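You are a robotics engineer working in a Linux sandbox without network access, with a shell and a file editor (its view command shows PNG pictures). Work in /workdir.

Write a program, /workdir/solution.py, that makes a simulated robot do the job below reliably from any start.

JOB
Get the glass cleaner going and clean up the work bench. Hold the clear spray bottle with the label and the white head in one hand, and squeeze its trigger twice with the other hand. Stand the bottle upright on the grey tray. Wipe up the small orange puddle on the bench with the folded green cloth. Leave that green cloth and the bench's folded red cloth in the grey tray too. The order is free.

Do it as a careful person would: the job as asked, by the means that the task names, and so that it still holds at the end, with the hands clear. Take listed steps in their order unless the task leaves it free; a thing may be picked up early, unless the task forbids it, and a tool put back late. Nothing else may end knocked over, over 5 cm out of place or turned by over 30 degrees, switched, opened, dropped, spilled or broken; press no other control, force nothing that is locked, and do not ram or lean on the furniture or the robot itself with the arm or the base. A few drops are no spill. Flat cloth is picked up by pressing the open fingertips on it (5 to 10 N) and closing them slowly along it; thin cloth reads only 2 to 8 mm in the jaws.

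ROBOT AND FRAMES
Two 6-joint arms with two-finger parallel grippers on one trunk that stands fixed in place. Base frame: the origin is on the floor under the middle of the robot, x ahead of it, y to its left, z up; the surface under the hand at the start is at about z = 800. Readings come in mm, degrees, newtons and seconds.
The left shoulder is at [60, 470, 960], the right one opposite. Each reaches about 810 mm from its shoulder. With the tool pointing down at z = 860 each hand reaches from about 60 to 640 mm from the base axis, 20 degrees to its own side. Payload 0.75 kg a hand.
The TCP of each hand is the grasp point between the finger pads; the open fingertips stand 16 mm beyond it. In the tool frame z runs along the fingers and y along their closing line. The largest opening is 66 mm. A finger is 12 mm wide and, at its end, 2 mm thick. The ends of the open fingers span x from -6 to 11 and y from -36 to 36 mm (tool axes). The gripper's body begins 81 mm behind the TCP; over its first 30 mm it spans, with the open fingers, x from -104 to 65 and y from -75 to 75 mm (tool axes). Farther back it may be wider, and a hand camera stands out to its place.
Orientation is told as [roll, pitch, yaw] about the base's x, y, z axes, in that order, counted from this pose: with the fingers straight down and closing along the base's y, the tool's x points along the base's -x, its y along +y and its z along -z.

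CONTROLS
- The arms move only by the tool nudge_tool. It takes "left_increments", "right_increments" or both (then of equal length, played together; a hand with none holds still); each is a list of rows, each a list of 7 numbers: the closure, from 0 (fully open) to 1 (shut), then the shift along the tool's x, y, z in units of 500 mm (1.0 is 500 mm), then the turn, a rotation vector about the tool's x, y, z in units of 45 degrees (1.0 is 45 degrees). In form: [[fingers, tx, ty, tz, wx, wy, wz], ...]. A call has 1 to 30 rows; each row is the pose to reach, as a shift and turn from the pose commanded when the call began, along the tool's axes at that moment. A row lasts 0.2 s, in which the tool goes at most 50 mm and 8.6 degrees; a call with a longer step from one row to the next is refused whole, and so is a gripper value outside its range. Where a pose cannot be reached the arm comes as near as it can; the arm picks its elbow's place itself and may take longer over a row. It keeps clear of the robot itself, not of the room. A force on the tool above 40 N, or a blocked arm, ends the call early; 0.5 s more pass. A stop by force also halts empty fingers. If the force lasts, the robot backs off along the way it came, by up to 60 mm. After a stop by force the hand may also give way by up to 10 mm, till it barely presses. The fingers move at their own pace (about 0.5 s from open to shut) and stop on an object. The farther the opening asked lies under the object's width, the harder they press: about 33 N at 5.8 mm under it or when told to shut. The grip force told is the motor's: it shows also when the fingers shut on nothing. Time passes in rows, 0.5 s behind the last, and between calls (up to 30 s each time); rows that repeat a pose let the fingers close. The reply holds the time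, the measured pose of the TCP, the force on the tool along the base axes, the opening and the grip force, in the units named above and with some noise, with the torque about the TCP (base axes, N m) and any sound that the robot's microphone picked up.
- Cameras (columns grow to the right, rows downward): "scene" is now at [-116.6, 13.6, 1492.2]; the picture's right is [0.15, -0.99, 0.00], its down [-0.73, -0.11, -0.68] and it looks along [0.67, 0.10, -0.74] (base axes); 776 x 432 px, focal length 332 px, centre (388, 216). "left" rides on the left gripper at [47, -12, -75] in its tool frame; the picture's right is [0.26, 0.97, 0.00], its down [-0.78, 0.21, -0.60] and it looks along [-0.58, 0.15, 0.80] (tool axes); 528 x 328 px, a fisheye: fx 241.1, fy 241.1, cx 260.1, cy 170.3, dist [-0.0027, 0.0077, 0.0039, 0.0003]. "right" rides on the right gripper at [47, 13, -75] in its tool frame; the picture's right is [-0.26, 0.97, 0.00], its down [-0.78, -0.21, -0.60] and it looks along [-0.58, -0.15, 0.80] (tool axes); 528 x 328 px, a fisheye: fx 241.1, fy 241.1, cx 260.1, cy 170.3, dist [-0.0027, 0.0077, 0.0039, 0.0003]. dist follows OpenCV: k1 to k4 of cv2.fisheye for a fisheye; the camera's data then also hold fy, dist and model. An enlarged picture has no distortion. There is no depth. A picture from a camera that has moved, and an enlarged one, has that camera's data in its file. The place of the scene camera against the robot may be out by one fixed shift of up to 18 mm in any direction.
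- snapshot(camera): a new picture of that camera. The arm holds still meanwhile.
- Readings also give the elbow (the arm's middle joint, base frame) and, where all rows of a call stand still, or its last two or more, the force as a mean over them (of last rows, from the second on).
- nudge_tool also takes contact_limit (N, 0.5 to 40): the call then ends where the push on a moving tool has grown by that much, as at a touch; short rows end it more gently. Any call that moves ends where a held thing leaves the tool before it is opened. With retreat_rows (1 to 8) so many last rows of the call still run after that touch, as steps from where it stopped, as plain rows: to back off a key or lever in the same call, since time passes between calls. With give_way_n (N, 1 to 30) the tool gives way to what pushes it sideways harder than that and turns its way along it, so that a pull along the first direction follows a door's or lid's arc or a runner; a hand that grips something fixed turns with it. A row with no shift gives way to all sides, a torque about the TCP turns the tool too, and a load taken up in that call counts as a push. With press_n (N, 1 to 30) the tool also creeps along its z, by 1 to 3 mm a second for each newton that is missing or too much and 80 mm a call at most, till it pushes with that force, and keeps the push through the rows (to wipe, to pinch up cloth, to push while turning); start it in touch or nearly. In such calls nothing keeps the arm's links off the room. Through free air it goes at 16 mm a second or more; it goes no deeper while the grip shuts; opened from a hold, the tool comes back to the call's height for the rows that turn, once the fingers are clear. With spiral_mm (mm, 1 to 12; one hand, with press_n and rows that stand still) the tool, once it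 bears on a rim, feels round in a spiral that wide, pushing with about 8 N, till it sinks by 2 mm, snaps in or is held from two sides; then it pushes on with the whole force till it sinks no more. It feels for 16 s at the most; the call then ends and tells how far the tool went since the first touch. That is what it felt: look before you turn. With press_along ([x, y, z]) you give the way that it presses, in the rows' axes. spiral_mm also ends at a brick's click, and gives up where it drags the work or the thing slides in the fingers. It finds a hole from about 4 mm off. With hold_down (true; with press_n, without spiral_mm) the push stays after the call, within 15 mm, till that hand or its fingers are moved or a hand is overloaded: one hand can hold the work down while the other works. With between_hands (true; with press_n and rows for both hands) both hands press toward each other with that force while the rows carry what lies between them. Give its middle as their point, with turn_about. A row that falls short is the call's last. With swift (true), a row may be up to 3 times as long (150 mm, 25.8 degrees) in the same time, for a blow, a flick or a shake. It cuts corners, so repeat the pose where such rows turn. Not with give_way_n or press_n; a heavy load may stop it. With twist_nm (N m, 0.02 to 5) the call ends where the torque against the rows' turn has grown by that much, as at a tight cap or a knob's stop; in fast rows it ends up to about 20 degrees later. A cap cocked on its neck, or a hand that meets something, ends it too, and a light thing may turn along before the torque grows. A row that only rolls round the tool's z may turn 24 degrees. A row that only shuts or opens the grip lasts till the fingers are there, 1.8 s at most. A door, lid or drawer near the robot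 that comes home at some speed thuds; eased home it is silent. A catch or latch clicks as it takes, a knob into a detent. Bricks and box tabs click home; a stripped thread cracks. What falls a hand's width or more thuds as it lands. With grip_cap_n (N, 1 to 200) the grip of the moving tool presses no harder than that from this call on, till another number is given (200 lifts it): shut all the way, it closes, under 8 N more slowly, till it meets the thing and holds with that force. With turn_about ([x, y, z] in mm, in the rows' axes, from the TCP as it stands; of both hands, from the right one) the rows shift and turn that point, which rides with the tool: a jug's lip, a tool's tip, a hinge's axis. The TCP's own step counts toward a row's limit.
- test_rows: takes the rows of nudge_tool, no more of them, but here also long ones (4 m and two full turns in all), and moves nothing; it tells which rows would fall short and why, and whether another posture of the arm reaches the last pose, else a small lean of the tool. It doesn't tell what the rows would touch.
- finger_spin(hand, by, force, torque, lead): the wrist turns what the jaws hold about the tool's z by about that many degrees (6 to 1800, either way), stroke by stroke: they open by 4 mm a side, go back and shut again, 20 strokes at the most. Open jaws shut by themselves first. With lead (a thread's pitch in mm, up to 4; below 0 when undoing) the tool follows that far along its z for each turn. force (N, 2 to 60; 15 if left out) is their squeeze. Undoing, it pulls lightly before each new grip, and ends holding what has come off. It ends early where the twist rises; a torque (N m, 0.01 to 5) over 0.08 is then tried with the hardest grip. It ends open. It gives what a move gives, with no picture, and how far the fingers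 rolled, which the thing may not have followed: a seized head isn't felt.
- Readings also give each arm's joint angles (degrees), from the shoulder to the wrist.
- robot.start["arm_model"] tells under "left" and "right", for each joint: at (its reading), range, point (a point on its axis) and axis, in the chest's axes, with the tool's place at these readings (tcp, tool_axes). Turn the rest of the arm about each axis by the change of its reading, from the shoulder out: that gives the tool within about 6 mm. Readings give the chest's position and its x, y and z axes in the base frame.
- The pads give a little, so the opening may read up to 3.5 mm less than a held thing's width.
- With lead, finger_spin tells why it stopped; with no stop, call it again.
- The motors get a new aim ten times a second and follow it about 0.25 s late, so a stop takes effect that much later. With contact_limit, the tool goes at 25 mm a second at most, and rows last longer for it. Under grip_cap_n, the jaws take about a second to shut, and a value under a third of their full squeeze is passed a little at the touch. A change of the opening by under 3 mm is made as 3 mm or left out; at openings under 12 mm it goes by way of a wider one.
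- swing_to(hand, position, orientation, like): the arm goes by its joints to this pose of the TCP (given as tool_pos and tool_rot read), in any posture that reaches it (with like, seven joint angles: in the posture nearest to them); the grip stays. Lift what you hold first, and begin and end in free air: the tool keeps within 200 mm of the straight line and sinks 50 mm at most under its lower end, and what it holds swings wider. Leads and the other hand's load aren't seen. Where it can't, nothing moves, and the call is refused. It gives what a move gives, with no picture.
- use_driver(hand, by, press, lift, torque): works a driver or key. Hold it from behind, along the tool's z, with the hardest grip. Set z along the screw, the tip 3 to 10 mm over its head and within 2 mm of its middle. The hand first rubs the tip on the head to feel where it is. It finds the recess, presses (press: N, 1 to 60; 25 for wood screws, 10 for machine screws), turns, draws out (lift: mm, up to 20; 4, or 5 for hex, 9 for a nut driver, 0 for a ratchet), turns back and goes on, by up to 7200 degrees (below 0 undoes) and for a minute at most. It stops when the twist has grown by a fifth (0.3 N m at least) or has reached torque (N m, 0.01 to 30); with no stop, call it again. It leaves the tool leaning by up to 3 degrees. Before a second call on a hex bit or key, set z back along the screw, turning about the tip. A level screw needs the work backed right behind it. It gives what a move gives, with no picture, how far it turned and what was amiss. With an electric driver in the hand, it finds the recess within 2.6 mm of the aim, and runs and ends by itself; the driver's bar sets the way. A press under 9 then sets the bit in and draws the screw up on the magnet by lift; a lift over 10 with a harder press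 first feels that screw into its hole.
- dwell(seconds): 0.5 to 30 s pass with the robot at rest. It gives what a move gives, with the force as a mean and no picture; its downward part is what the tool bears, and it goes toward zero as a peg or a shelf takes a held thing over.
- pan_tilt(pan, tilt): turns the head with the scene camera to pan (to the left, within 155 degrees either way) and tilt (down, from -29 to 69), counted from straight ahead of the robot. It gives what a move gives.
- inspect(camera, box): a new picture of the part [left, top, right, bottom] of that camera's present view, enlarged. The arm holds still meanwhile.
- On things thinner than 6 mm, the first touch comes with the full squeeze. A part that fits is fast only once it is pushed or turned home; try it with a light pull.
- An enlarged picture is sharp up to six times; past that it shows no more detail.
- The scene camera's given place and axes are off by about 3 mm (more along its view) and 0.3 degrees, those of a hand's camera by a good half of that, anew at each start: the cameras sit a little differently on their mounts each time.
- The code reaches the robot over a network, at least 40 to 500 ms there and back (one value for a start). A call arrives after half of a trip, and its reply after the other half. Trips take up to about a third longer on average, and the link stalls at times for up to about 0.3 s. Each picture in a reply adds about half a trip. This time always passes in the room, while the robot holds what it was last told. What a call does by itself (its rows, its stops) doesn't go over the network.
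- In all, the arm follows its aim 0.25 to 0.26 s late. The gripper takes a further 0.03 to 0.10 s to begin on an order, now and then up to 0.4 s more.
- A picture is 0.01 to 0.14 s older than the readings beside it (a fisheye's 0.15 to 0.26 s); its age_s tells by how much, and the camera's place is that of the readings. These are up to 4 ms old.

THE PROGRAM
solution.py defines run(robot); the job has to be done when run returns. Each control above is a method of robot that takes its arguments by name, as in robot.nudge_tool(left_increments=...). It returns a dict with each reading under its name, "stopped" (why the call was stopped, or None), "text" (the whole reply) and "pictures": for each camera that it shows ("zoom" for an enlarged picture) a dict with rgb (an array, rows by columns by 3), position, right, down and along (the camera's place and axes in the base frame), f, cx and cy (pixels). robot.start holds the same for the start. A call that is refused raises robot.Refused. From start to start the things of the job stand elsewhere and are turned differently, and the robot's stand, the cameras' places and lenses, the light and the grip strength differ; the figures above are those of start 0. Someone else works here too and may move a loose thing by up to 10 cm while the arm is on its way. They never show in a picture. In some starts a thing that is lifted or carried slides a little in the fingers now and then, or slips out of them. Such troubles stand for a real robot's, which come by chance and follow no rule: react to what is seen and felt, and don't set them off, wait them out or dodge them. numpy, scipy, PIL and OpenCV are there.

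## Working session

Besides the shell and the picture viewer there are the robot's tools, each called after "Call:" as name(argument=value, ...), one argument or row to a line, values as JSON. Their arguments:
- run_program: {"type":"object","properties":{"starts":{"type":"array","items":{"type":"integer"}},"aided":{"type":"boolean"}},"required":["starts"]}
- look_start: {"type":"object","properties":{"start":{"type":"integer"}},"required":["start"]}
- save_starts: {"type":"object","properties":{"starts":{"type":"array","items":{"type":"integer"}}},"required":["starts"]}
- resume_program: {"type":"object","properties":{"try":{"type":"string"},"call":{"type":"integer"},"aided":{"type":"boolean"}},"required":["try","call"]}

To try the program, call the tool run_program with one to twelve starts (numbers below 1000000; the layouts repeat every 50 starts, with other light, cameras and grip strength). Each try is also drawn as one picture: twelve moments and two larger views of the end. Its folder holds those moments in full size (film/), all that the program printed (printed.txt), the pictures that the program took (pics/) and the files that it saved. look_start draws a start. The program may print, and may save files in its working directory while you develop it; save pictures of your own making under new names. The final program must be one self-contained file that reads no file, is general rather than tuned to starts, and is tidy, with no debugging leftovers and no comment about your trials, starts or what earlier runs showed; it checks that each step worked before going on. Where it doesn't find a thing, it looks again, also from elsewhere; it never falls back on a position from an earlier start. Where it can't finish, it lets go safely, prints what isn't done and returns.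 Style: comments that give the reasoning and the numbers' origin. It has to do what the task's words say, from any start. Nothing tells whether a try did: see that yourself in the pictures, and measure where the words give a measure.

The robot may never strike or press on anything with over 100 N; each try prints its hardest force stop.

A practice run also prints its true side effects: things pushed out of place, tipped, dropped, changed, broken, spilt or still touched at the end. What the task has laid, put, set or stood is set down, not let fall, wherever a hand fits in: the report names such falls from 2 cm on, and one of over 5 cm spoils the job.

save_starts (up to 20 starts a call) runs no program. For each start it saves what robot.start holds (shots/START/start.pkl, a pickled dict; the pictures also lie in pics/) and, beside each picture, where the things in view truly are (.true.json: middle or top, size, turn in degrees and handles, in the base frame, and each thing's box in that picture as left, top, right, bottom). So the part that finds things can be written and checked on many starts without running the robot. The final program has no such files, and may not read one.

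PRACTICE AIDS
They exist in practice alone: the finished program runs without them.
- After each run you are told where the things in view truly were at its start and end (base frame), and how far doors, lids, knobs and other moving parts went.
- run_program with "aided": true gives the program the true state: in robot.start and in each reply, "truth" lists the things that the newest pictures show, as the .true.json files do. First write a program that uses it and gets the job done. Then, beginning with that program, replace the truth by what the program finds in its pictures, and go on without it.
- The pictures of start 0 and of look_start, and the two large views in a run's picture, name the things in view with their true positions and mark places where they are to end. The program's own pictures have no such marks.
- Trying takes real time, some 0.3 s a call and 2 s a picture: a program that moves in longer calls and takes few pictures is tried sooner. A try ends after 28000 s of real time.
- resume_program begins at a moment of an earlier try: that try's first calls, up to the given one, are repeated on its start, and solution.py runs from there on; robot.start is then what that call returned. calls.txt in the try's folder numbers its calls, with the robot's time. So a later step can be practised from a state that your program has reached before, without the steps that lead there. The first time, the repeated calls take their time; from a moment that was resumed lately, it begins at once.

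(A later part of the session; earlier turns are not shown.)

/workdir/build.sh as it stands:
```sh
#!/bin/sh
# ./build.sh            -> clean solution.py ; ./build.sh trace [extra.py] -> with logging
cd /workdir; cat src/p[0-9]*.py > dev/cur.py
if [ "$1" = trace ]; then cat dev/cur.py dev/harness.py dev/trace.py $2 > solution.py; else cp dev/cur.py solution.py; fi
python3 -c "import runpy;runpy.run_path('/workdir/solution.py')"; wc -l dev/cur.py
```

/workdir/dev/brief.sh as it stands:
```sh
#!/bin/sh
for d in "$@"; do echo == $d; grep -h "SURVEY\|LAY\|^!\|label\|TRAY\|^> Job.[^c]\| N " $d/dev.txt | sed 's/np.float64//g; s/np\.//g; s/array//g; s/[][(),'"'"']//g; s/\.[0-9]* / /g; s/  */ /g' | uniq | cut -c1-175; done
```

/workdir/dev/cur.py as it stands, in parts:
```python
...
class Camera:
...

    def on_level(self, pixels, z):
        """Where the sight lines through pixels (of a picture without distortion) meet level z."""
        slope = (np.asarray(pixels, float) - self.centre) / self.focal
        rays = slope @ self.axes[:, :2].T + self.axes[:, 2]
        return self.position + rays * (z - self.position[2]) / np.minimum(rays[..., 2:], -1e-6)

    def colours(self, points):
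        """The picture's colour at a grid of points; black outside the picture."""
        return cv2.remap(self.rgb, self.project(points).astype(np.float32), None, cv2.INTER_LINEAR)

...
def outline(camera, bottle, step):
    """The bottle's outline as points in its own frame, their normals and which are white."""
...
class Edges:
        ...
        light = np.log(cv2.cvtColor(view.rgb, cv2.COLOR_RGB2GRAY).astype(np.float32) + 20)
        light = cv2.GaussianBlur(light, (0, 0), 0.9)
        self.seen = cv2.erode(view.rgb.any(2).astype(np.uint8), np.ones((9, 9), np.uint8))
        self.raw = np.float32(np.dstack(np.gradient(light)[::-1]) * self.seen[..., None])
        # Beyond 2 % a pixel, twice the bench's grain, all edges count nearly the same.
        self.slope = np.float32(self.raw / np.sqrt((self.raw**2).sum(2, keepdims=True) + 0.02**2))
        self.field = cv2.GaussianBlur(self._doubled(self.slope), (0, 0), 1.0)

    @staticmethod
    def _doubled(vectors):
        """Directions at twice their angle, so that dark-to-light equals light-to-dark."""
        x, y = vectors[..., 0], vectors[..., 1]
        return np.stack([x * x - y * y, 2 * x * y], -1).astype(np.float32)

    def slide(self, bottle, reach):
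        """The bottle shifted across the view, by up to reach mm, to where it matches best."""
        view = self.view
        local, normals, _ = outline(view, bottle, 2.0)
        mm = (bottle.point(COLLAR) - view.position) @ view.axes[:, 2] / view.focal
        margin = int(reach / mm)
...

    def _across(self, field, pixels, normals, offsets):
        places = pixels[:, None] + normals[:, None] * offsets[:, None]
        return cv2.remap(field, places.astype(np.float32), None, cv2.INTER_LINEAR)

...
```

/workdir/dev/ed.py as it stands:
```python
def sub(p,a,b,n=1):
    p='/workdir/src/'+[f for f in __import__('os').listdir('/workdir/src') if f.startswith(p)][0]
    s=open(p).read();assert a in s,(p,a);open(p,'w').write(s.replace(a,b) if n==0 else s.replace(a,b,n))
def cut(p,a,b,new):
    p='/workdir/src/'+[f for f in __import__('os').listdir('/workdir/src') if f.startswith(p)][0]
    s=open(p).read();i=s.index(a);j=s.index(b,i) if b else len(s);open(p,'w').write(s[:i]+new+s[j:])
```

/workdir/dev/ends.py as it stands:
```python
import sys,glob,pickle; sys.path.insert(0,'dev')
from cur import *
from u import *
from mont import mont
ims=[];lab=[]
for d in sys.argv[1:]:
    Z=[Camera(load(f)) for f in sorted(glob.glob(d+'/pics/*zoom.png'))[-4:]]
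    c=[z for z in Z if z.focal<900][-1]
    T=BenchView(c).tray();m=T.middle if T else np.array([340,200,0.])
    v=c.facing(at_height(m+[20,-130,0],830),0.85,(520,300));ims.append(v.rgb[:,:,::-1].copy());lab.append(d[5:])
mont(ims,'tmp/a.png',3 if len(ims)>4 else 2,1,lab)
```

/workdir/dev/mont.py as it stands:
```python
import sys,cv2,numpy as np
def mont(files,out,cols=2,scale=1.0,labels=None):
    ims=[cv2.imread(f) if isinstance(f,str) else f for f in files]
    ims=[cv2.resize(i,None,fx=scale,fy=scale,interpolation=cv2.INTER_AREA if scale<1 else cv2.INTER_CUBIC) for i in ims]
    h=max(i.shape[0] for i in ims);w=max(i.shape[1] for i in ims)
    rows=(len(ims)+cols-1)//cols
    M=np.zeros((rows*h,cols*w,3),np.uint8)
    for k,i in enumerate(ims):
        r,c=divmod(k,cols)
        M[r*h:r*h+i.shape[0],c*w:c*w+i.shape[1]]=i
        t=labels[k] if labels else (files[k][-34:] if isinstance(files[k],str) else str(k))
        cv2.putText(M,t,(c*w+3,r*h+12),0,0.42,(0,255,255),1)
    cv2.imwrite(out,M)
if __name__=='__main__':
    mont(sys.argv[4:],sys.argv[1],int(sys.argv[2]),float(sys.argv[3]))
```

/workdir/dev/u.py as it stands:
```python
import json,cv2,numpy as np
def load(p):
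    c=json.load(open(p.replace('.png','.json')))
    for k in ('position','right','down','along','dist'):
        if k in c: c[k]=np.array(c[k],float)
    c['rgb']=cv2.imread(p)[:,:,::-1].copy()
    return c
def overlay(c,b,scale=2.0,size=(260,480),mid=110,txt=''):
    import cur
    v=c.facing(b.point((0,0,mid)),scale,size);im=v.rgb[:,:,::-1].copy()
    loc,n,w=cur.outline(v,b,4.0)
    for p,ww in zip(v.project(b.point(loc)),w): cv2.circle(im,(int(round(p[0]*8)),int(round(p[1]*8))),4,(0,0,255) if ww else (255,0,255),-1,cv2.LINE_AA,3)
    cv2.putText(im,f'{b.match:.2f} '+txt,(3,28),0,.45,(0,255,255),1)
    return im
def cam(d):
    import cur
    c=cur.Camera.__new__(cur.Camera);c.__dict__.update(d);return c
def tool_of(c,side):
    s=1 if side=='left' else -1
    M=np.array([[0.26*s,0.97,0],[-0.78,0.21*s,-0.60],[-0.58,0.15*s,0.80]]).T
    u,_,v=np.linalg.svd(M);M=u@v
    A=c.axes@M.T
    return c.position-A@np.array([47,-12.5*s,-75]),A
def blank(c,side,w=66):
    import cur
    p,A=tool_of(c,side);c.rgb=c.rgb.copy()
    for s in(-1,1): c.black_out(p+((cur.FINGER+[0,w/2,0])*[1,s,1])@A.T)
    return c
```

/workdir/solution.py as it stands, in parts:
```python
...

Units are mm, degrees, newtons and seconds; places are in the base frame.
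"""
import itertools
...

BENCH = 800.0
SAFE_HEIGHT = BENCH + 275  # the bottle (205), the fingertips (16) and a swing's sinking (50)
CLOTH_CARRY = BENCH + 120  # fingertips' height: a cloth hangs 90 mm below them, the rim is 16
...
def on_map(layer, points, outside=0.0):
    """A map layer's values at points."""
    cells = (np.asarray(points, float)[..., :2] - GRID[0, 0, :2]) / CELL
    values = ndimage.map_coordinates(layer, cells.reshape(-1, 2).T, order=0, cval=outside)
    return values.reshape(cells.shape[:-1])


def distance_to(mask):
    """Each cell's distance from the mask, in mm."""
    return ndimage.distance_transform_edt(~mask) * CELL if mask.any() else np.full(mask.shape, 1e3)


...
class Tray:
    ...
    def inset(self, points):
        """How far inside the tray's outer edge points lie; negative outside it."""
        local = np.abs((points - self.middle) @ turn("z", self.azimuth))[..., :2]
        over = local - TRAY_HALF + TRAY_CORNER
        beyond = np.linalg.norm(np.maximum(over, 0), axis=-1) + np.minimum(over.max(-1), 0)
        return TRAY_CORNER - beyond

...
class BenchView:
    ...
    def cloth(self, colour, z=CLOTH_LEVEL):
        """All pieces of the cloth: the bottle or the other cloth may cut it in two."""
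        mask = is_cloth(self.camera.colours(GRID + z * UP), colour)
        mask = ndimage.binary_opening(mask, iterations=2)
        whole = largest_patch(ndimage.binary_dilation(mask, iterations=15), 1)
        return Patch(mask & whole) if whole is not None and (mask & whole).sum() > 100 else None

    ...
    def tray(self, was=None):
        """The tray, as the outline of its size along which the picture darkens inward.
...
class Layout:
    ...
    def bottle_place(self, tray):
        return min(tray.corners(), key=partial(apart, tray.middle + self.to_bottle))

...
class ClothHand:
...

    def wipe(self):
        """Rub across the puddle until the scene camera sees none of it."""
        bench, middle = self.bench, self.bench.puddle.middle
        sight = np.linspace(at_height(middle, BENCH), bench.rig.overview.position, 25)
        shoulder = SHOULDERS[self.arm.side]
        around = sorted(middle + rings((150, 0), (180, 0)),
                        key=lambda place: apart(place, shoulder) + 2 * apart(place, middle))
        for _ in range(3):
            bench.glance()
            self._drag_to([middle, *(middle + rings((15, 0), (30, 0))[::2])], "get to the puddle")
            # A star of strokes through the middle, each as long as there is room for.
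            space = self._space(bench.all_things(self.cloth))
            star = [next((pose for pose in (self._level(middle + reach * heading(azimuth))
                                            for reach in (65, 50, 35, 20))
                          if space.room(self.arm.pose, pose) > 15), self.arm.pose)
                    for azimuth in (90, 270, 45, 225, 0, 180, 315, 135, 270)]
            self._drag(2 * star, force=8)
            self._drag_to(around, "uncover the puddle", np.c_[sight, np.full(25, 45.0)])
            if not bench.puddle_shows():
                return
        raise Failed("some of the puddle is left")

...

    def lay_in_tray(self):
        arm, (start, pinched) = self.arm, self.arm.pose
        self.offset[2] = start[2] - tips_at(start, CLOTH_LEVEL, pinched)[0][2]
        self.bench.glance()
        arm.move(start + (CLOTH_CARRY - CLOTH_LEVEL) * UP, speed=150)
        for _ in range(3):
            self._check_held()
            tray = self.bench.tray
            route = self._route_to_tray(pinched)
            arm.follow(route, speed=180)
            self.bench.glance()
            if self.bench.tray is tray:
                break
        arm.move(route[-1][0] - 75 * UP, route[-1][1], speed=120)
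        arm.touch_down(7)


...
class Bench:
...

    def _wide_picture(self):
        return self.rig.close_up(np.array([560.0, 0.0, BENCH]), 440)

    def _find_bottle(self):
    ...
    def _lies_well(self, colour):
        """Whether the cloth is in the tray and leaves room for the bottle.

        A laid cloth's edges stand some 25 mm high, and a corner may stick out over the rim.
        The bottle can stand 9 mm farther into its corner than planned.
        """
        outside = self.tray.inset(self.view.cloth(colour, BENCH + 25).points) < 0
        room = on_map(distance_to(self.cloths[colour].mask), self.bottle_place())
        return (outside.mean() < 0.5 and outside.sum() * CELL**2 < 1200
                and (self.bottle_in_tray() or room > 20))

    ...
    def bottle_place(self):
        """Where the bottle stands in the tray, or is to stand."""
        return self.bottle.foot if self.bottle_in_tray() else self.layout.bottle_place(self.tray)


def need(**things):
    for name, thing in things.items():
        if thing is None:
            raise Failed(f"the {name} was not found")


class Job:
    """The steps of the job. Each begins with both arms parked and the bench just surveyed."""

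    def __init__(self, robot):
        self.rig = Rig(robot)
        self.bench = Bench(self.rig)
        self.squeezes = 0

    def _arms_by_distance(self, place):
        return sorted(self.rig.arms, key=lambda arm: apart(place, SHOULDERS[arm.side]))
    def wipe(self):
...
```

Call:
run_program(
  starts=[150,152,153,154,155,157,158,160],
  aided=true,
)

```text
start 150: the program ran to its end; ended at 301 s after 192 calls; force stops 0; side effects: none; picture: runs/013_start150/film.png
truly, at the start (base frame, mm): labelled spray bottle middle [480.0, 0.0, 882.0], turned -90.0 degrees; labelled spray trigger middle [480.0, 25.0, 974.0], turned to -0.0 degrees (shut 0.0, open 22.0); tray middle [367.0, 265.0, 808.0], turned -100.0 degrees; cleaning cloth middle [504.0, -153.0, 809.0], its own corners [[445.0, -54.0, 802.0], [444.0, -70.0, 807.0], [429.0, -69.0, 810.0], [454.0, -58.0, 816.0]], 29% lying open; cleaning cloth middle [569.0, 119.0, 806.0], its own corners [[516.0, 191.0, 802.0], [512.0, 180.0, 802.0], [512.0, 182.0, 806.0], [521.0, 189.0, 807.0]], 27% lying open; labelled spray head middle [480.0, 6.0, 906.0], turned -90.0 degrees; worn scouring pad middle [640.0, -735.0, 805.0]; top right drawer middle [440.0, -585.0, 667.0], slid to 0.0 (shut 0.0, open 400.0); cleaning cloth middle [642.0, -513.0, 802.0], its own corners [[482.0, -368.0, 801.0], [497.0, -650.0, 801.0], [783.0, -646.0, 804.0], [770.0, -364.0, 801.0]], 100% lying open; squeegee middle [640.0, 490.0, 812.0], turned -2.0 degrees; top left drawer middle [440.0, 385.0, 667.0], slid to 0.0 (shut 0.0, open 400.0); lid middle [870.0, 400.0, 983.0], turned -90.0 degrees
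truly, at the end (base frame, mm): labelled spray bottle middle [300.0, 191.0, 886.0], turned -87.0 degrees; labelled spray trigger middle [299.0, 216.0, 978.0], turned to -0.0 degrees (shut 0.0, open 22.0); tray middle [367.0, 265.0, 808.0], turned -100.0 degrees; cleaning cloth middle [399.0, 273.0, 820.0], its own corners [[369.0, 299.0, 815.0], [349.0, 341.0, 815.0], [337.0, 355.0, 828.0], [365.0, 367.0, 828.0]], 26% lying open; cleaning cloth middle [327.0, 306.0, 813.0], its own corners [[297.0, 387.0, 809.0], [290.0, 378.0, 811.0], [291.0, 383.0, 813.0], [308.0, 389.0, 810.0]], 25% lying open; labelled spray head middle [300.0, 197.0, 910.0], turned -87.0 degrees
truly, parts that move: labelled spray trigger turns from 0 (shut) to 22 (open) degrees: -0 at the start, -0 to 22 on the way, -0 at the end; top right drawer slides from 0 (shut) to 400 (open) mm: 0 at the start, 0 to 0 on the way, 0 at the end; top left drawer slides from 0 (shut) to 400 (open) mm: 0 at the start, 0 to 0 on the way, 0 at the end; hand wash bottle pump slides from 0 (shut) to 13 (open) mm: -0 at the start, -0 to -0 on the way, -0 at the end; right cupboard door turns from 0 (shut) to 95 (open) degrees: 0 at the start, 0 to 0 on the way, 0 at the end; left cupboard door turns from 0 (shut) to 95 (open) degrees: 0 at the start, 0 to 0 on the way, 0 at the end
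scrambled 0
wiping up the puddle: the green cloth has been moved
laying the red cloth in the tray: the red cloth has been moved
All steps are done.
real 1444

start 152: the program ran to its end; ended at 404 s after 227 calls; force stops 0; side effects: none; picture: runs/013_start152/film.png
truly, at the start (base frame, mm): labelled spray bottle middle [480.0, 100.0, 882.0], turned -90.0 degrees; labelled spray trigger middle [480.0, 125.0, 974.0], turned to -0.0 degrees (shut 0.0, open 22.0); tray middle [358.0, 259.0, 808.0], turned 178.0 degrees; cleaning cloth middle [504.0, -53.0, 809.0], its own corners [[445.0, 46.0, 802.0], [444.0, 30.0, 807.0], [429.0, 31.0, 810.0], [454.0, 42.0, 816.0]], 29% lying open; cleaning cloth middle [569.0, 219.0, 806.0], its own corners [[516.0, 291.0, 802.0], [512.0, 280.0, 802.0], [512.0, 282.0, 806.0], [521.0, 289.0, 807.0]], 27% lying open; labelled spray head middle [480.0, 106.0, 906.0], turned -90.0 degrees
truly, at the end (base frame, mm): labelled spray bottle middle [300.0, 193.0, 886.0], turned -94.0 degrees; labelled spray trigger middle [302.0, 218.0, 978.0], turned to -0.0 degrees (shut 0.0, open 22.0); tray middle [358.0, 259.0, 808.0], turned 178.0 degrees; cleaning cloth middle [403.0, 256.0, 815.0], its own corners [[387.0, 287.0, 806.0], [350.0, 332.0, 806.0], [344.0, 331.0, 806.0], [365.0, 356.0, 817.0]], 27% lying open; cleaning cloth middle [289.0, 290.0, 817.0], its own corners [[241.0, 280.0, 831.0], [335.0, 334.0, 817.0], [341.0, 342.0, 808.0], [340.0, 353.0, 807.0]], 19% lying open; labelled spray head middle [301.0, 199.0, 910.0], turned -94.0 degrees
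truly, parts that move: labelled spray trigger turns from 0 (shut) to 22 (open) degrees: -0 at the start, -0 to 22 on the way, -0 at the end; hand wash bottle pump slides from 0 (shut) to 13 (open) mm: -0 at the start, -0 to -0 on the way, -0 at the end; right cupboard door turns from 0 (shut) to 95 (open) degrees: 0 at the start, 0 to 0 on the way, 0 at the end; left cupboard door turns from 0 (shut) to 95 (open) degrees: 0 at the start, 0 to 0 on the way, 0 at the end; top right drawer slides from 0 (shut) to 400 (open) mm: 0 at the start, 0 to 0 on the way, 0 at the end; top left drawer slides from 0 (shut) to 400 (open) mm: 0 at the start, 0 to 0 on the way, 0 at the end
scrambled 2
laying the red cloth in the tray: the red cloth is not in the fingers
laying the green cloth in the tray: the green cloth is not in the fingers
All steps are done.
real 1810

start 153: the program ran to its end; ended at 394 s after 267 calls; force stops 0; side effects: none; picture: runs/013_start153/film.png
truly, at the start (base frame, mm): labelled spray bottle middle [480.0, 100.0, 882.0], turned -90.0 degrees; labelled spray trigger middle [480.0, 125.0, 974.0], turned to -0.0 degrees (shut 0.0, open 22.0); tray middle [334.0, 257.0, 808.0], turned 2.0 degrees; cleaning cloth middle [504.0, -53.0, 809.0], its own corners [[445.0, 46.0, 802.0], [444.0, 30.0, 807.0], [429.0, 31.0, 810.0], [454.0, 42.0, 816.0]], 29% lying open; cleaning cloth middle [569.0, 219.0, 806.0], its own corners [[516.0, 291.0, 802.0], [512.0, 280.0, 802.0], [512.0, 282.0, 806.0], [521.0, 289.0, 807.0]], 27% lying open; labelled spray head middle [480.0, 106.0, 906.0], turned -90.0 degrees
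truly, at the end (base frame, mm): labelled spray bottle middle [252.0, 158.0, 886.0], turned -83.0 degrees; labelled spray trigger middle [249.0, 183.0, 978.0], turned to -0.0 degrees (shut 0.0, open 22.0); tray middle [336.0, 217.0, 808.0], turned 2.0 degrees; cleaning cloth middle [370.0, 188.0, 826.0], its own corners [[352.0, 286.0, 831.0], [344.0, 267.0, 834.0], [324.0, 272.0, 835.0], [349.0, 279.0, 844.0]], 22% lying open; cleaning cloth middle [324.0, 256.0, 814.0], its own corners [[289.0, 298.0, 805.0], [261.0, 312.0, 825.0], [257.0, 305.0, 823.0], [264.0, 307.0, 833.0]], 23% lying open; labelled spray head middle [251.0, 164.0, 910.0], turned -83.0 degrees
truly, parts that move: labelled spray trigger turns from 0 (shut) to 22 (open) degrees: -0 at the start, -0 to 22 on the way, -0 at the end; hand wash bottle pump slides from 0 (shut) to 13 (open) mm: -0 at the start, -0 to -0 on the way, -0 at the end; right cupboard door turns from 0 (shut) to 95 (open) degrees: 0 at the start, 0 to 0 on the way, 0 at the end; left cupboard door turns from 0 (shut) to 95 (open) degrees: 0 at the start, 0 to 0 on the way, 0 at the end; top right drawer slides from 0 (shut) to 400 (open) mm: 0 at the start, 0 to 0 on the way, 0 at the end; top left drawer slides from 0 (shut) to 400 (open) mm: 0 at the start, 0 to 0 on the way, 0 at the end
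scrambled 3
All steps are done.
real 2224

start 154: the program ran to its end; ended at 315 s after 221 calls; force stops 0; side effects: none; picture: runs/013_start154/film.png
truly, at the start (base frame, mm): labelled spray bottle middle [480.0, -50.0, 882.0], turned -90.0 degrees; labelled spray trigger middle [480.0, -25.0, 974.0], turned to -0.0 degrees (shut 0.0, open 22.0); tray middle [338.0, 163.0, 808.0], turned 94.0 degrees; cleaning cloth middle [504.0, -203.0, 809.0], its own corners [[445.0, -104.0, 802.0], [444.0, -120.0, 807.0], [429.0, -119.0, 810.0], [454.0, -108.0, 816.0]], 29% lying open; cleaning cloth middle [569.0, 69.0, 806.0], its own corners [[516.0, 141.0, 802.0], [512.0, 130.0, 802.0], [512.0, 132.0, 806.0], [521.0, 139.0, 807.0]], 27% lying open; labelled spray head middle [480.0, -44.0, 906.0], turned -90.0 degrees
truly, at the end (base frame, mm): labelled spray bottle middle [285.0, 80.0, 886.0], turned -91.0 degrees; labelled spray trigger middle [285.0, 105.0, 978.0], turned to -0.0 degrees (shut 0.0, open 22.0); tray middle [338.0, 163.0, 808.0], turned 94.0 degrees; cleaning cloth middle [365.0, 172.0, 832.0], its own corners [[346.0, 213.0, 815.0], [325.0, 230.0, 819.0], [301.0, 239.0, 820.0], [319.0, 262.0, 837.0]], 19% lying open; cleaning cloth middle [314.0, 184.0, 811.0], its own corners [[255.0, 242.0, 809.0], [247.0, 231.0, 811.0], [242.0, 229.0, 813.0], [251.0, 241.0, 820.0]], 26% lying open; labelled spray head middle [285.0, 86.0, 910.0], turned -91.0 degrees
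truly, parts that move: labelled spray trigger turns from 0 (shut) to 22 (open) degrees: -0 at the start, -0 to 22 on the way, -0 at the end; hand wash bottle pump slides from 0 (shut) to 13 (open) mm: -0 at the start, -0 to -0 on the way, -0 at the end; right cupboard door turns from 0 (shut) to 95 (open) degrees: 0 at the start, 0 to 0 on the way, 0 at the end; left cupboard door turns from 0 (shut) to 95 (open) degrees: 0 at the start, 0 to 0 on the way, 0 at the end; top right drawer slides from 0 (shut) to 400 (open) mm: 0 at the start, 0 to 0 on the way, 0 at the end; top left drawer slides from 0 (shut) to 400 (open) mm: 0 at the start, 0 to 0 on the way, 0 at the end
scrambled 4
laying the red cloth in the tray: the red cloth is not in the fingers
laying the green cloth in the tray: the green cloth is not in the fingers
All steps are done.
real 1491

start 155: the program ran to its end; ended at 346 s after 212 calls; force stops 0; side effects: none; picture: runs/013_start155/film.png
truly, at the start (base frame, mm): labelled spray bottle middle [480.0, -50.0, 882.0], turned -90.0 degrees; labelled spray trigger middle [480.0, -25.0, 974.0], turned to -0.0 degrees (shut 0.0, open 22.0); tray middle [375.0, 148.0, 808.0], turned -91.0 degrees; cleaning cloth middle [504.0, -203.0, 809.0], its own corners [[445.0, -104.0, 802.0], [444.0, -120.0, 807.0], [429.0, -119.0, 810.0], [454.0, -108.0, 816.0]], 29% lying open; cleaning cloth middle [569.0, 69.0, 806.0], its own corners [[516.0, 141.0, 802.0], [512.0, 130.0, 802.0], [512.0, 132.0, 806.0], [521.0, 139.0, 807.0]], 27% lying open; labelled spray head middle [480.0, -44.0, 906.0], turned -90.0 degrees; worn scouring pad middle [640.0, -785.0, 805.0]; top right drawer middle [440.0, -635.0, 667.0], slid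 to 0.0 (shut 0.0, open 400.0); cleaning cloth middle [642.0, -562.0, 802.0], its own corners [[482.0, -418.0, 801.0], [497.0, -700.0, 801.0], [784.0, -696.0, 804.0], [770.0, -414.0, 801.0]], 100% lying open
truly, at the end (base frame, mm): labelled spray bottle middle [311.0, 66.0, 886.0], turned -94.0 degrees; labelled spray trigger middle [312.0, 91.0, 978.0], turned to -0.0 degrees (shut 0.0, open 22.0); tray middle [375.0, 148.0, 808.0], turned -91.0 degrees; cleaning cloth middle [399.0, 163.0, 823.0], its own corners [[381.0, 197.0, 815.0], [362.0, 233.0, 816.0], [333.0, 241.0, 816.0], [356.0, 258.0, 831.0]], 25% lying open; cleaning cloth middle [333.0, 173.0, 811.0], its own corners [[281.0, 242.0, 812.0], [276.0, 231.0, 818.0], [277.0, 235.0, 820.0], [286.0, 245.0, 817.0]], 26% lying open
truly, parts that move: labelled spray trigger turns from 0 (shut) to 22 (open) degrees: -0 at the start, -0 to 22 on the way, -0 at the end; top right drawer slides from 0 (shut) to 400 (open) mm: 0 at the start, 0 to 0 on the way, 0 at the end; hand wash bottle pump slides from 0 (shut) to 13 (open) mm: -0 at the start, -0 to -0 on the way, -0 at the end; right cupboard door turns from 0 (shut) to 95 (open) degrees: 0 at the start, 0 to 0 on the way, 0 at the end; left cupboard door turns from 0 (shut) to 95 (open) degrees: 0 at the start, 0 to 0 on the way, 0 at the end; top left drawer slides from 0 (shut) to 400 (open) mm: 0 at the start, 0 to 0 on the way, 0 at the end
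scrambled 5
squeezing the trigger twice: the bottle has slid in the fingers
All steps are done.
real 1491

start 157: the program ran to its end; ended at 372 s after 201 calls; force stops 0; side effects: none; picture: runs/013_start157/film.png
truly, at the start (base frame, mm): labelled spray bottle middle [480.0, 50.0, 882.0], turned -90.0 degrees; labelled spray trigger middle [480.0, 75.0, 974.0], turned to -0.0 degrees (shut 0.0, open 22.0); tray middle [373.0, 246.0, 808.0], turned -92.0 degrees; cleaning cloth middle [504.0, -103.0, 809.0], its own corners [[445.0, -4.0, 802.0], [444.0, -20.0, 807.0], [429.0, -19.0, 810.0], [454.0, -8.0, 816.0]], 29% lying open; cleaning cloth middle [569.0, 169.0, 806.0], its own corners [[516.0, 241.0, 802.0], [512.0, 230.0, 802.0], [512.0, 232.0, 806.0], [521.0, 239.0, 807.0]], 27% lying open; labelled spray head middle [480.0, 56.0, 906.0], turned -90.0 degrees
truly, at the end (base frame, mm): labelled spray bottle middle [309.0, 161.0, 886.0], turned -93.0 degrees; labelled spray trigger middle [311.0, 186.0, 978.0], turned to -0.0 degrees (shut 0.0, open 22.0); tray middle [373.0, 246.0, 808.0], turned -92.0 degrees; cleaning cloth middle [394.0, 261.0, 824.0], its own corners [[354.0, 283.0, 815.0], [340.0, 304.0, 815.0], [320.0, 328.0, 817.0], [345.0, 346.0, 819.0]], 24% lying open; cleaning cloth middle [328.0, 263.0, 812.0], its own corners [[275.0, 329.0, 819.0], [271.0, 317.0, 822.0], [270.0, 320.0, 826.0], [277.0, 329.0, 824.0]], 26% lying open; labelled spray head middle [310.0, 167.0, 910.0], turned -93.0 degrees
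truly, parts that move: labelled spray trigger turns from 0 (shut) to 22 (open) degrees: -0 at the start, -0 to 22 on the way, -0 at the end; hand wash bottle pump slides from 0 (shut) to 13 (open) mm: -0 at the start, -0 to -0 on the way, -0 at the end; right cupboard door turns from 0 (shut) to 95 (open) degrees: 0 at the start, 0 to 0 on the way, 0 at the end; left cupboard door turns from 0 (shut) to 95 (open) degrees: 0 at the start, 0 to 0 on the way, 0 at the end; top right drawer slides from 0 (shut) to 400 (open) mm: 0 at the start, 0 to 0 on the way, 0 at the end; top left drawer slides from 0 (shut) to 400 (open) mm: 0 at the start, 0 to 0 on the way, 0 at the end
scrambled 7
wiping up the puddle: the green cloth is not in the fingers
All steps are done.
real 1807

start 158: the program ran to its end; ended at 342 s after 204 calls; force stops 0; side effects: none; picture: runs/013_start158/film.png
truly, at the start (base frame, mm): labelled spray bottle middle [480.0, -50.0, 882.0], turned -90.0 degrees; labelled spray trigger middle [480.0, -25.0, 974.0], turned to -0.0 degrees (shut 0.0, open 22.0); tray middle [333.0, 165.0, 808.0], turned 83.0 degrees; cleaning cloth middle [504.0, -203.0, 809.0], its own corners [[445.0, -104.0, 802.0], [444.0, -120.0, 807.0], [429.0, -119.0, 810.0], [454.0, -108.0, 816.0]], 29% lying open; cleaning cloth middle [569.0, 69.0, 806.0], its own corners [[516.0, 141.0, 802.0], [512.0, 130.0, 802.0], [512.0, 132.0, 806.0], [521.0, 139.0, 807.0]], 27% lying open; labelled spray head middle [480.0, -44.0, 906.0], turned -90.0 degrees; top left drawer middle [440.0, 335.0, 667.0], slid to 0.0 (shut 0.0, open 400.0)
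truly, at the end (base frame, mm): labelled spray bottle middle [258.0, 90.0, 886.0], turned -89.0 degrees; labelled spray trigger middle [258.0, 115.0, 978.0], turned to -0.0 degrees (shut 0.0, open 22.0); tray middle [332.0, 165.0, 808.0], turned 83.0 degrees; cleaning cloth middle [363.0, 168.0, 829.0], its own corners [[381.0, 214.0, 816.0], [339.0, 226.0, 815.0], [312.0, 246.0, 815.0], [305.0, 250.0, 837.0]], 21% lying open; cleaning cloth middle [349.0, 232.0, 811.0], its own corners [[295.0, 296.0, 820.0], [291.0, 291.0, 814.0], [289.0, 292.0, 817.0], [299.0, 298.0, 823.0]], 26% lying open; labelled spray head middle [258.0, 96.0, 910.0], turned -89.0 degrees
truly, parts that move: labelled spray trigger turns from 0 (shut) to 22 (open) degrees: -0 at the start, -0 to 22 on the way, -0 at the end; top left drawer slides from 0 (shut) to 400 (open) mm: 0 at the start, 0 to 0 on the way, 0 at the end; hand wash bottle pump slides from 0 (shut) to 13 (open) mm: -0 at the start, -0 to -0 on the way, -0 at the end; right cupboard door turns from 0 (shut) to 95 (open) degrees: 0 at the start, 0 to 0 on the way, 0 at the end; left cupboard door turns from 0 (shut) to 95 (open) degrees: 0 at the start, 0 to 0 on the way, 0 at the end; top right drawer slides from 0 (shut) to 400 (open) mm: 0 at the start, 0 to 0 on the way, 0 at the end
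scrambled 8
All steps are done.
real 1767

start 160: the program ran to its end; ended at 287 s after 190 calls; force stops 0; side effects: none; picture: runs/013_start160/film.png
truly, at the start (base frame, mm): labelled spray bottle middle [480.0, -50.0, 882.0], turned -90.0 degrees; labelled spray trigger middle [480.0, -25.0, 974.0], turned to -0.0 degrees (shut 0.0, open 22.0); tray middle [343.0, 224.0, 808.0], turned 68.0 degrees; cleaning cloth middle [504.0, -203.0, 809.0], its own corners [[445.0, -104.0, 802.0], [444.0, -120.0, 807.0], [429.0, -119.0, 810.0], [454.0, -108.0, 816.0]], 29% lying open; cleaning cloth middle [569.0, 69.0, 806.0], its own corners [[516.0, 141.0, 802.0], [512.0, 130.0, 802.0], [512.0, 132.0, 806.0], [521.0, 139.0, 807.0]], 27% lying open; labelled spray head middle [480.0, -44.0, 906.0], turned -90.0 degrees; worn scouring pad middle [640.0, -785.0, 805.0]; top right drawer middle [440.0, -635.0, 667.0], slid to 0.0 (shut 0.0, open 400.0); cleaning cloth middle [642.0, -563.0, 802.0], its own corners [[482.0, -418.0, 801.0], [497.0, -700.0, 801.0], [783.0, -696.0, 804.0], [770.0, -414.0, 801.0]], 100% lying open
truly, at the end (base frame, mm): labelled spray bottle middle [360.0, 129.0, 886.0], turned -95.0 degrees; labelled spray trigger middle [362.0, 154.0, 978.0], turned to -0.0 degrees (shut 0.0, open 22.0); tray middle [343.0, 224.0, 808.0], turned 68.0 degrees; cleaning cloth middle [309.0, 246.0, 832.0], its own corners [[299.0, 280.0, 806.0], [295.0, 336.0, 806.0], [290.0, 349.0, 816.0], [316.0, 341.0, 814.0]], 23% lying open; cleaning cloth middle [338.0, 248.0, 817.0], its own corners [[315.0, 310.0, 810.0], [324.0, 283.0, 813.0], [324.0, 284.0, 815.0], [333.0, 290.0, 814.0]], 17% lying open; labelled spray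 head middle [360.0, 135.0, 910.0], turned -95.0 degrees
truly, parts that move: labelled spray trigger turns from 0 (shut) to 22 (open) degrees: -0 at the start, -0 to 22 on the way, -0 at the end; top right drawer slides from 0 (shut) to 400 (open) mm: 0 at the start, 0 to 0 on the way, 0 at the end; hand wash bottle pump slides from 0 (shut) to 13 (open) mm: -0 at the start, -0 to -0 on the way, -0 at the end; right cupboard door turns from 0 (shut) to 95 (open) degrees: 0 at the start, 0 to 0 on the way, 0 at the end; left cupboard door turns from 0 (shut) to 95 (open) degrees: 0 at the start, 0 to 0 on the way, 0 at the end; top left drawer slides from 0 (shut) to 400 (open) mm: 0 at the start, 0 to 0 on the way, 0 at the end
scrambled 10
laying the red cloth in the tray: the red cloth is not in the fingers
laying the green cloth in the tray: the green cloth is not in the fingers
All steps are done.
real 1518
```

```bash
cd /workdir; sh dev/brief.sh runs/013_start153; python3 - <<'EOF'
import pickle
log=pickle.load(open('/workdir/runs/013_start153/log.pkl','rb'));last=None
for n,name,k,r in log:
    T=[t for t in r.get('truth',[]) if t['name']=='tray']
    if T and (T[0]['centre'],T[0]['tilt'])!=last: last=(T[0]['centre'],T[0]['tilt']);print(n,name,last)
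EOF
grep -h "label" runs/013_start155/dev.txt; python3 dev/ends.py runs/013_*
```

```text
== runs/013_start153
 SURVEY tray 314 250 2 bottle 460 98 800 88 green 484 -49 24156 93 0 red 547 213 15284 173 0 wiped False {green: False_ red: False_}
> Job.work
 SURVEY tray 314 250 2 bottle 460 98 800 88 green 484 -49 24184 93 0 red 547 213 15276 173 0 wiped False {green: False_ red: False_}
> Job.wipe
 SURVEY tray 314 250 2 bottle 460 98 800 88 green 311 -37 23256 95 0 red 547 213 15284 173 0 wiped True {green: False_ red: False_}
> Job.tidy_cloth red
 LAY red 298 366 long 2
 SURVEY tray 316 214 1 bottle 461 97 800 88 green 311 -37 23268 95 0 red 306 368 13368 180 0 wiped True {green: False_ red: False_}
> Job.tidy_cloth red
 LAY red 299 240 long 1
 SURVEY tray 316 212 2 bottle 461 97 800 88 green 311 -37 23260 95 0 red 297 240 15008 177 1 wiped True {green: False_ red: True_}
> Job.tidy_cloth green
 LAY green 366 303 long 92
 SURVEY tray 316 214 3 bottle 460 97 800 88 green 370 303 20276 106 0 red 272 220 14284 18 1 wiped True {green: False_ red: False_}
> Job.tidy_cloth red
 LAY red 298 240 long 3
 SURVEY tray 316 214 3 bottle 460 97 800 88 green 375 314 15944 108 0 red 304 244 13528 5 1 wiped True {green: False_ red: True_}
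> Job.tidy_cloth green
 LAY green 366 170 long 93
 SURVEY tray 316 212 1 bottle 460 97 800 88 green 363 190 19300 72 0 red 287 259 8644 90 1 wiped True {green: True_ red: True_}
> Job.prime
 label 0 40 40
 label 0 39 37
 SURVEY tray 316 212 1 bottle 240 155 804 96 green 371 183 12460 75 0 red 286 262 8168 93 1 wiped True {green: True red: True}
1 swing_to ([334.0, 257.0, 808.0], 0)
63 nudge_tool ([334.0, 254.0, 808.0], 0)
64 nudge_tool ([334.0, 252.0, 808.0], 0)
65 nudge_tool ([334.0, 250.0, 808.0], 0)
67 nudge_tool ([336.0, 218.0, 808.0], 0)
151 nudge_tool ([336.0, 217.0, 808.0], 0)
    label 0.24 (49, 72)
    label 0.99 (40, 40)
    label 0.97 (40, 40)
    label 0.94 (39, 37)
```

View /workdir/tmp/a.png

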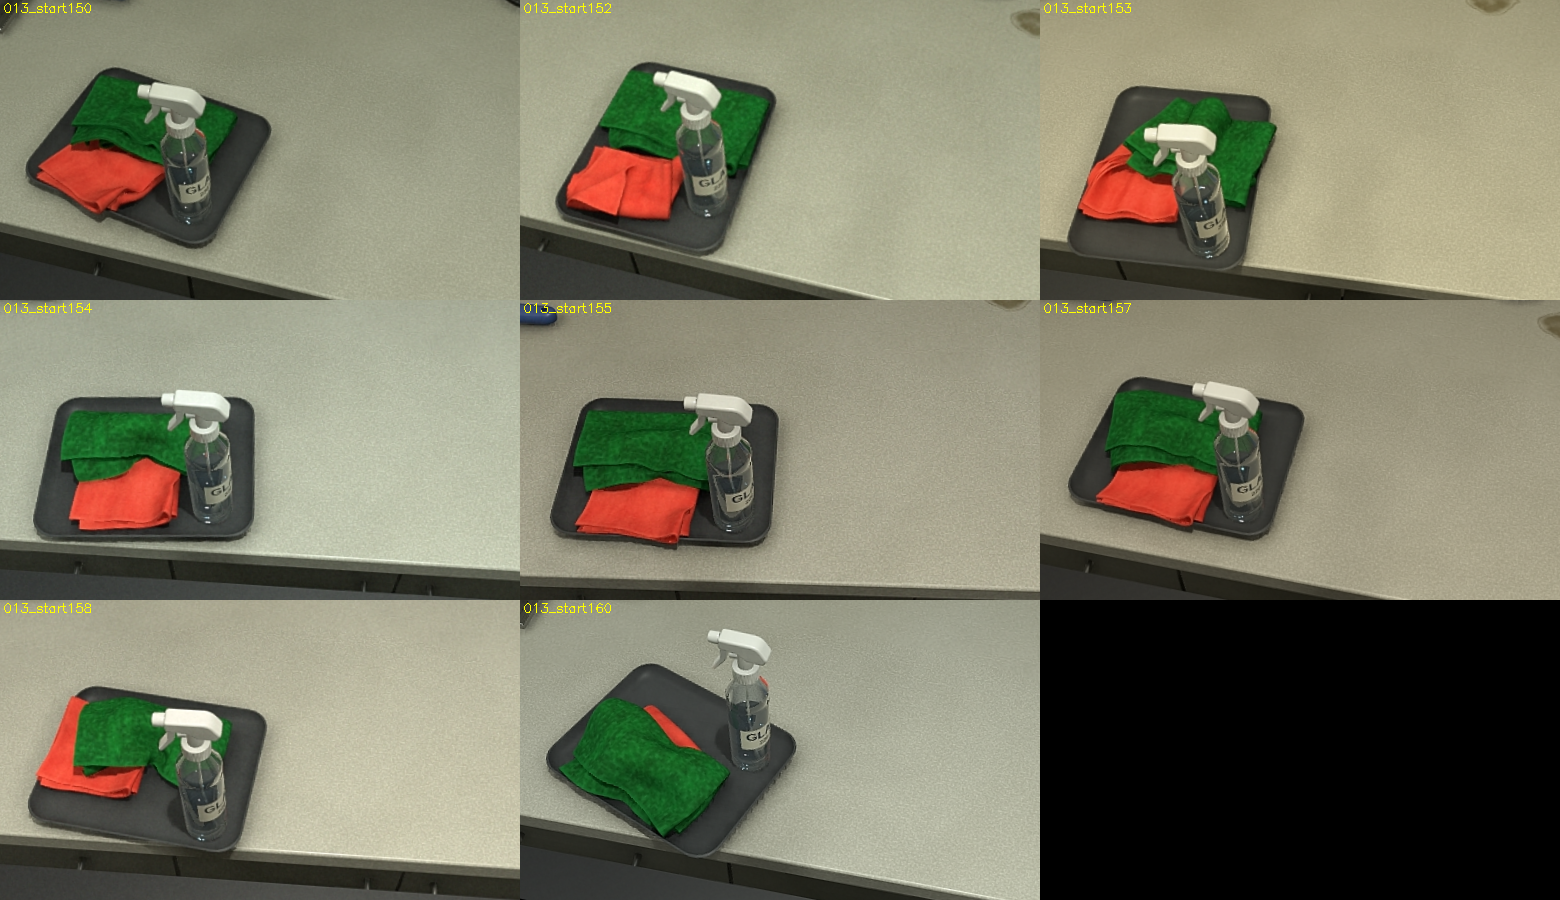

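```bash
cd /workdir && cat > tmp/e3.py <<'EOF'
import sys; sys.path.insert(0,'dev')
from ed import *
sub('p0','''Units are mm, degrees, newtons and seconds; places are in the base frame.
''','''The scene camera surveys the bench, the first step that is not done yet is carried out, the
hands let go and park, and the bench is surveyed again. So each step is checked by sight, and
one that was disturbed is taken up anew from wherever the things then lie. The arms' readings
are too far off to grasp by, so each hand closes in by its own camera.

Units are mm, degrees, newtons and seconds; places are in the base frame.
''')
sub('p0','BENCH = 800.0\n','BENCH = 800.0  # the given height of the work surface\n')
sub('p9','''        outside = self.tray.inset(self.view.cloth(colour, BENCH + 25).points) < 0
        room = on_map(distance_to(self.cloths[colour].mask), self.bottle_place())
''','''        cloth = self.cloths[colour]
        outside = self.tray.inset((self.view.cloth(colour, BENCH + 25) or cloth).points) < 0
        room = on_map(distance_to(cloth.mask), self.bottle_place())
''')
sub('p9','''    def _wide_picture(self):
''','''    def _wide_picture(self):
        """The part of the scene that the hands can reach, enlarged."""
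''')
sub('p9','''class Job:
''','''class Job:
''')
sub('p9','''def need(**things):
''','''def need(**things):
    """Fail with the name of the first of things that the survey has not found."""
''')
sub('p9','''    def wipe(self):
        bench, cloth''','''    def wipe(self):
        """Wipe with the nearer hand, and leave the cloth to the arm on the tray's side."""
        bench, cloth''')
sub('p7','''    def lay_in_tray(self):
''','''    def lay_in_tray(self):
        """Lift the cloth, carry it over the tray, wherever that is by then, and set it down."""
''')
EOF
python3 tmp/e3.py && ./build.sh && awk 'length>100' solution.py; python3 - <<'EOF'
import ast,re,collections
s=open('/workdir/solution.py').read();t=ast.parse(s)
words=collections.Counter(n.id for n in ast.walk(t) if isinstance(n,ast.Name) and isinstance(n.ctx,ast.Load))+collections.Counter(n.attr for n in ast.walk(t) if isinstance(n,ast.Attribute) and isinstance(n.ctx,ast.Load))
for n in ast.walk(t):
    if isinstance(n,(ast.FunctionDef,ast.ClassDef)) and not words[n.name] and not n.name.startswith('__'): print('unused def',n.name)
    if isinstance(n,ast.Attribute) and isinstance(n.ctx,ast.Store) and not words[n.attr]: print('unused attr',n.attr)
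    if isinstance(n,ast.alias) and not words[(n.asname or n.name)]: print('unused import',n.name)
    if isinstance(n,ast.FunctionDef):
        L={x.id for x in ast.walk(n) if isinstance(x,ast.Name) and isinstance(x.ctx,ast.Load)}
        for x in ast.walk(n):
            if isinstance(x,ast.Name) and isinstance(x.ctx,ast.Store) and x.id not in L and x.id!='_': print('unused local',n.name,x.id)
            if isinstance(x,ast.arg) and x.arg not in L: print('unused arg',n.name,x.arg)
for n in t.body:
    if isinstance(n,ast.Assign):
        for x in ast.walk(n.targets[0]):
            if isinstance(x,ast.Name) and not words[x.id]: print('unused const',x.id)
EOF
grep -n -i "trial\|\btries\b\|\brun[s ]\|starts\b\|truth\|open(" solution.py
```

```text
1721 dev/cur.py
unused def on_level
unused arg _across self
572:def edge_samples(camera, starts, ends, step):
574:    way = camera.project(ends) - camera.project(starts)
577:    run = np.arange(step / 2, total[-1], step)
580:    points = starts[edge] + share[:, None] * (ends - starts)[edge]
705:    that far from the guess, so a second search starts from what the first one found.
```

```bash
cd /workdir && cat > tmp/e4.py <<'EOF'
import sys; sys.path.insert(0,'dev')
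from ed import *
cut('p3','    def on_level(','    def colours(','')
sub('p4','''    def _across(self, field, pixels, normals, offsets):
''','''    @staticmethod
    def _across(field, pixels, normals, offsets):
        """The field's values at offsets to either side of each point of an outline."""
''')
EOF
grep -q on_level src/p3_camera.py && python3 tmp/e4.py; ./build.sh && cmp solution.py dev/cur.py && rm -rf tmp/src_014 && cp -r src tmp/src_014; tail -12 solution.py
```

```text
1717 dev/cur.py
            except Exception as failure:  # whatever it was, the hands must set down and let go
                print(f"{name}: {failure}")


def run(robot):
    job = Job(robot)
    try:
        job.work()
    except Failed as failure:
        print(f"Not done: clearing the hands and checking the bench ({failure})")
    left = job.open_steps()
    print("Not done: " + ", ".join(left) if left else "All steps are done.")
```

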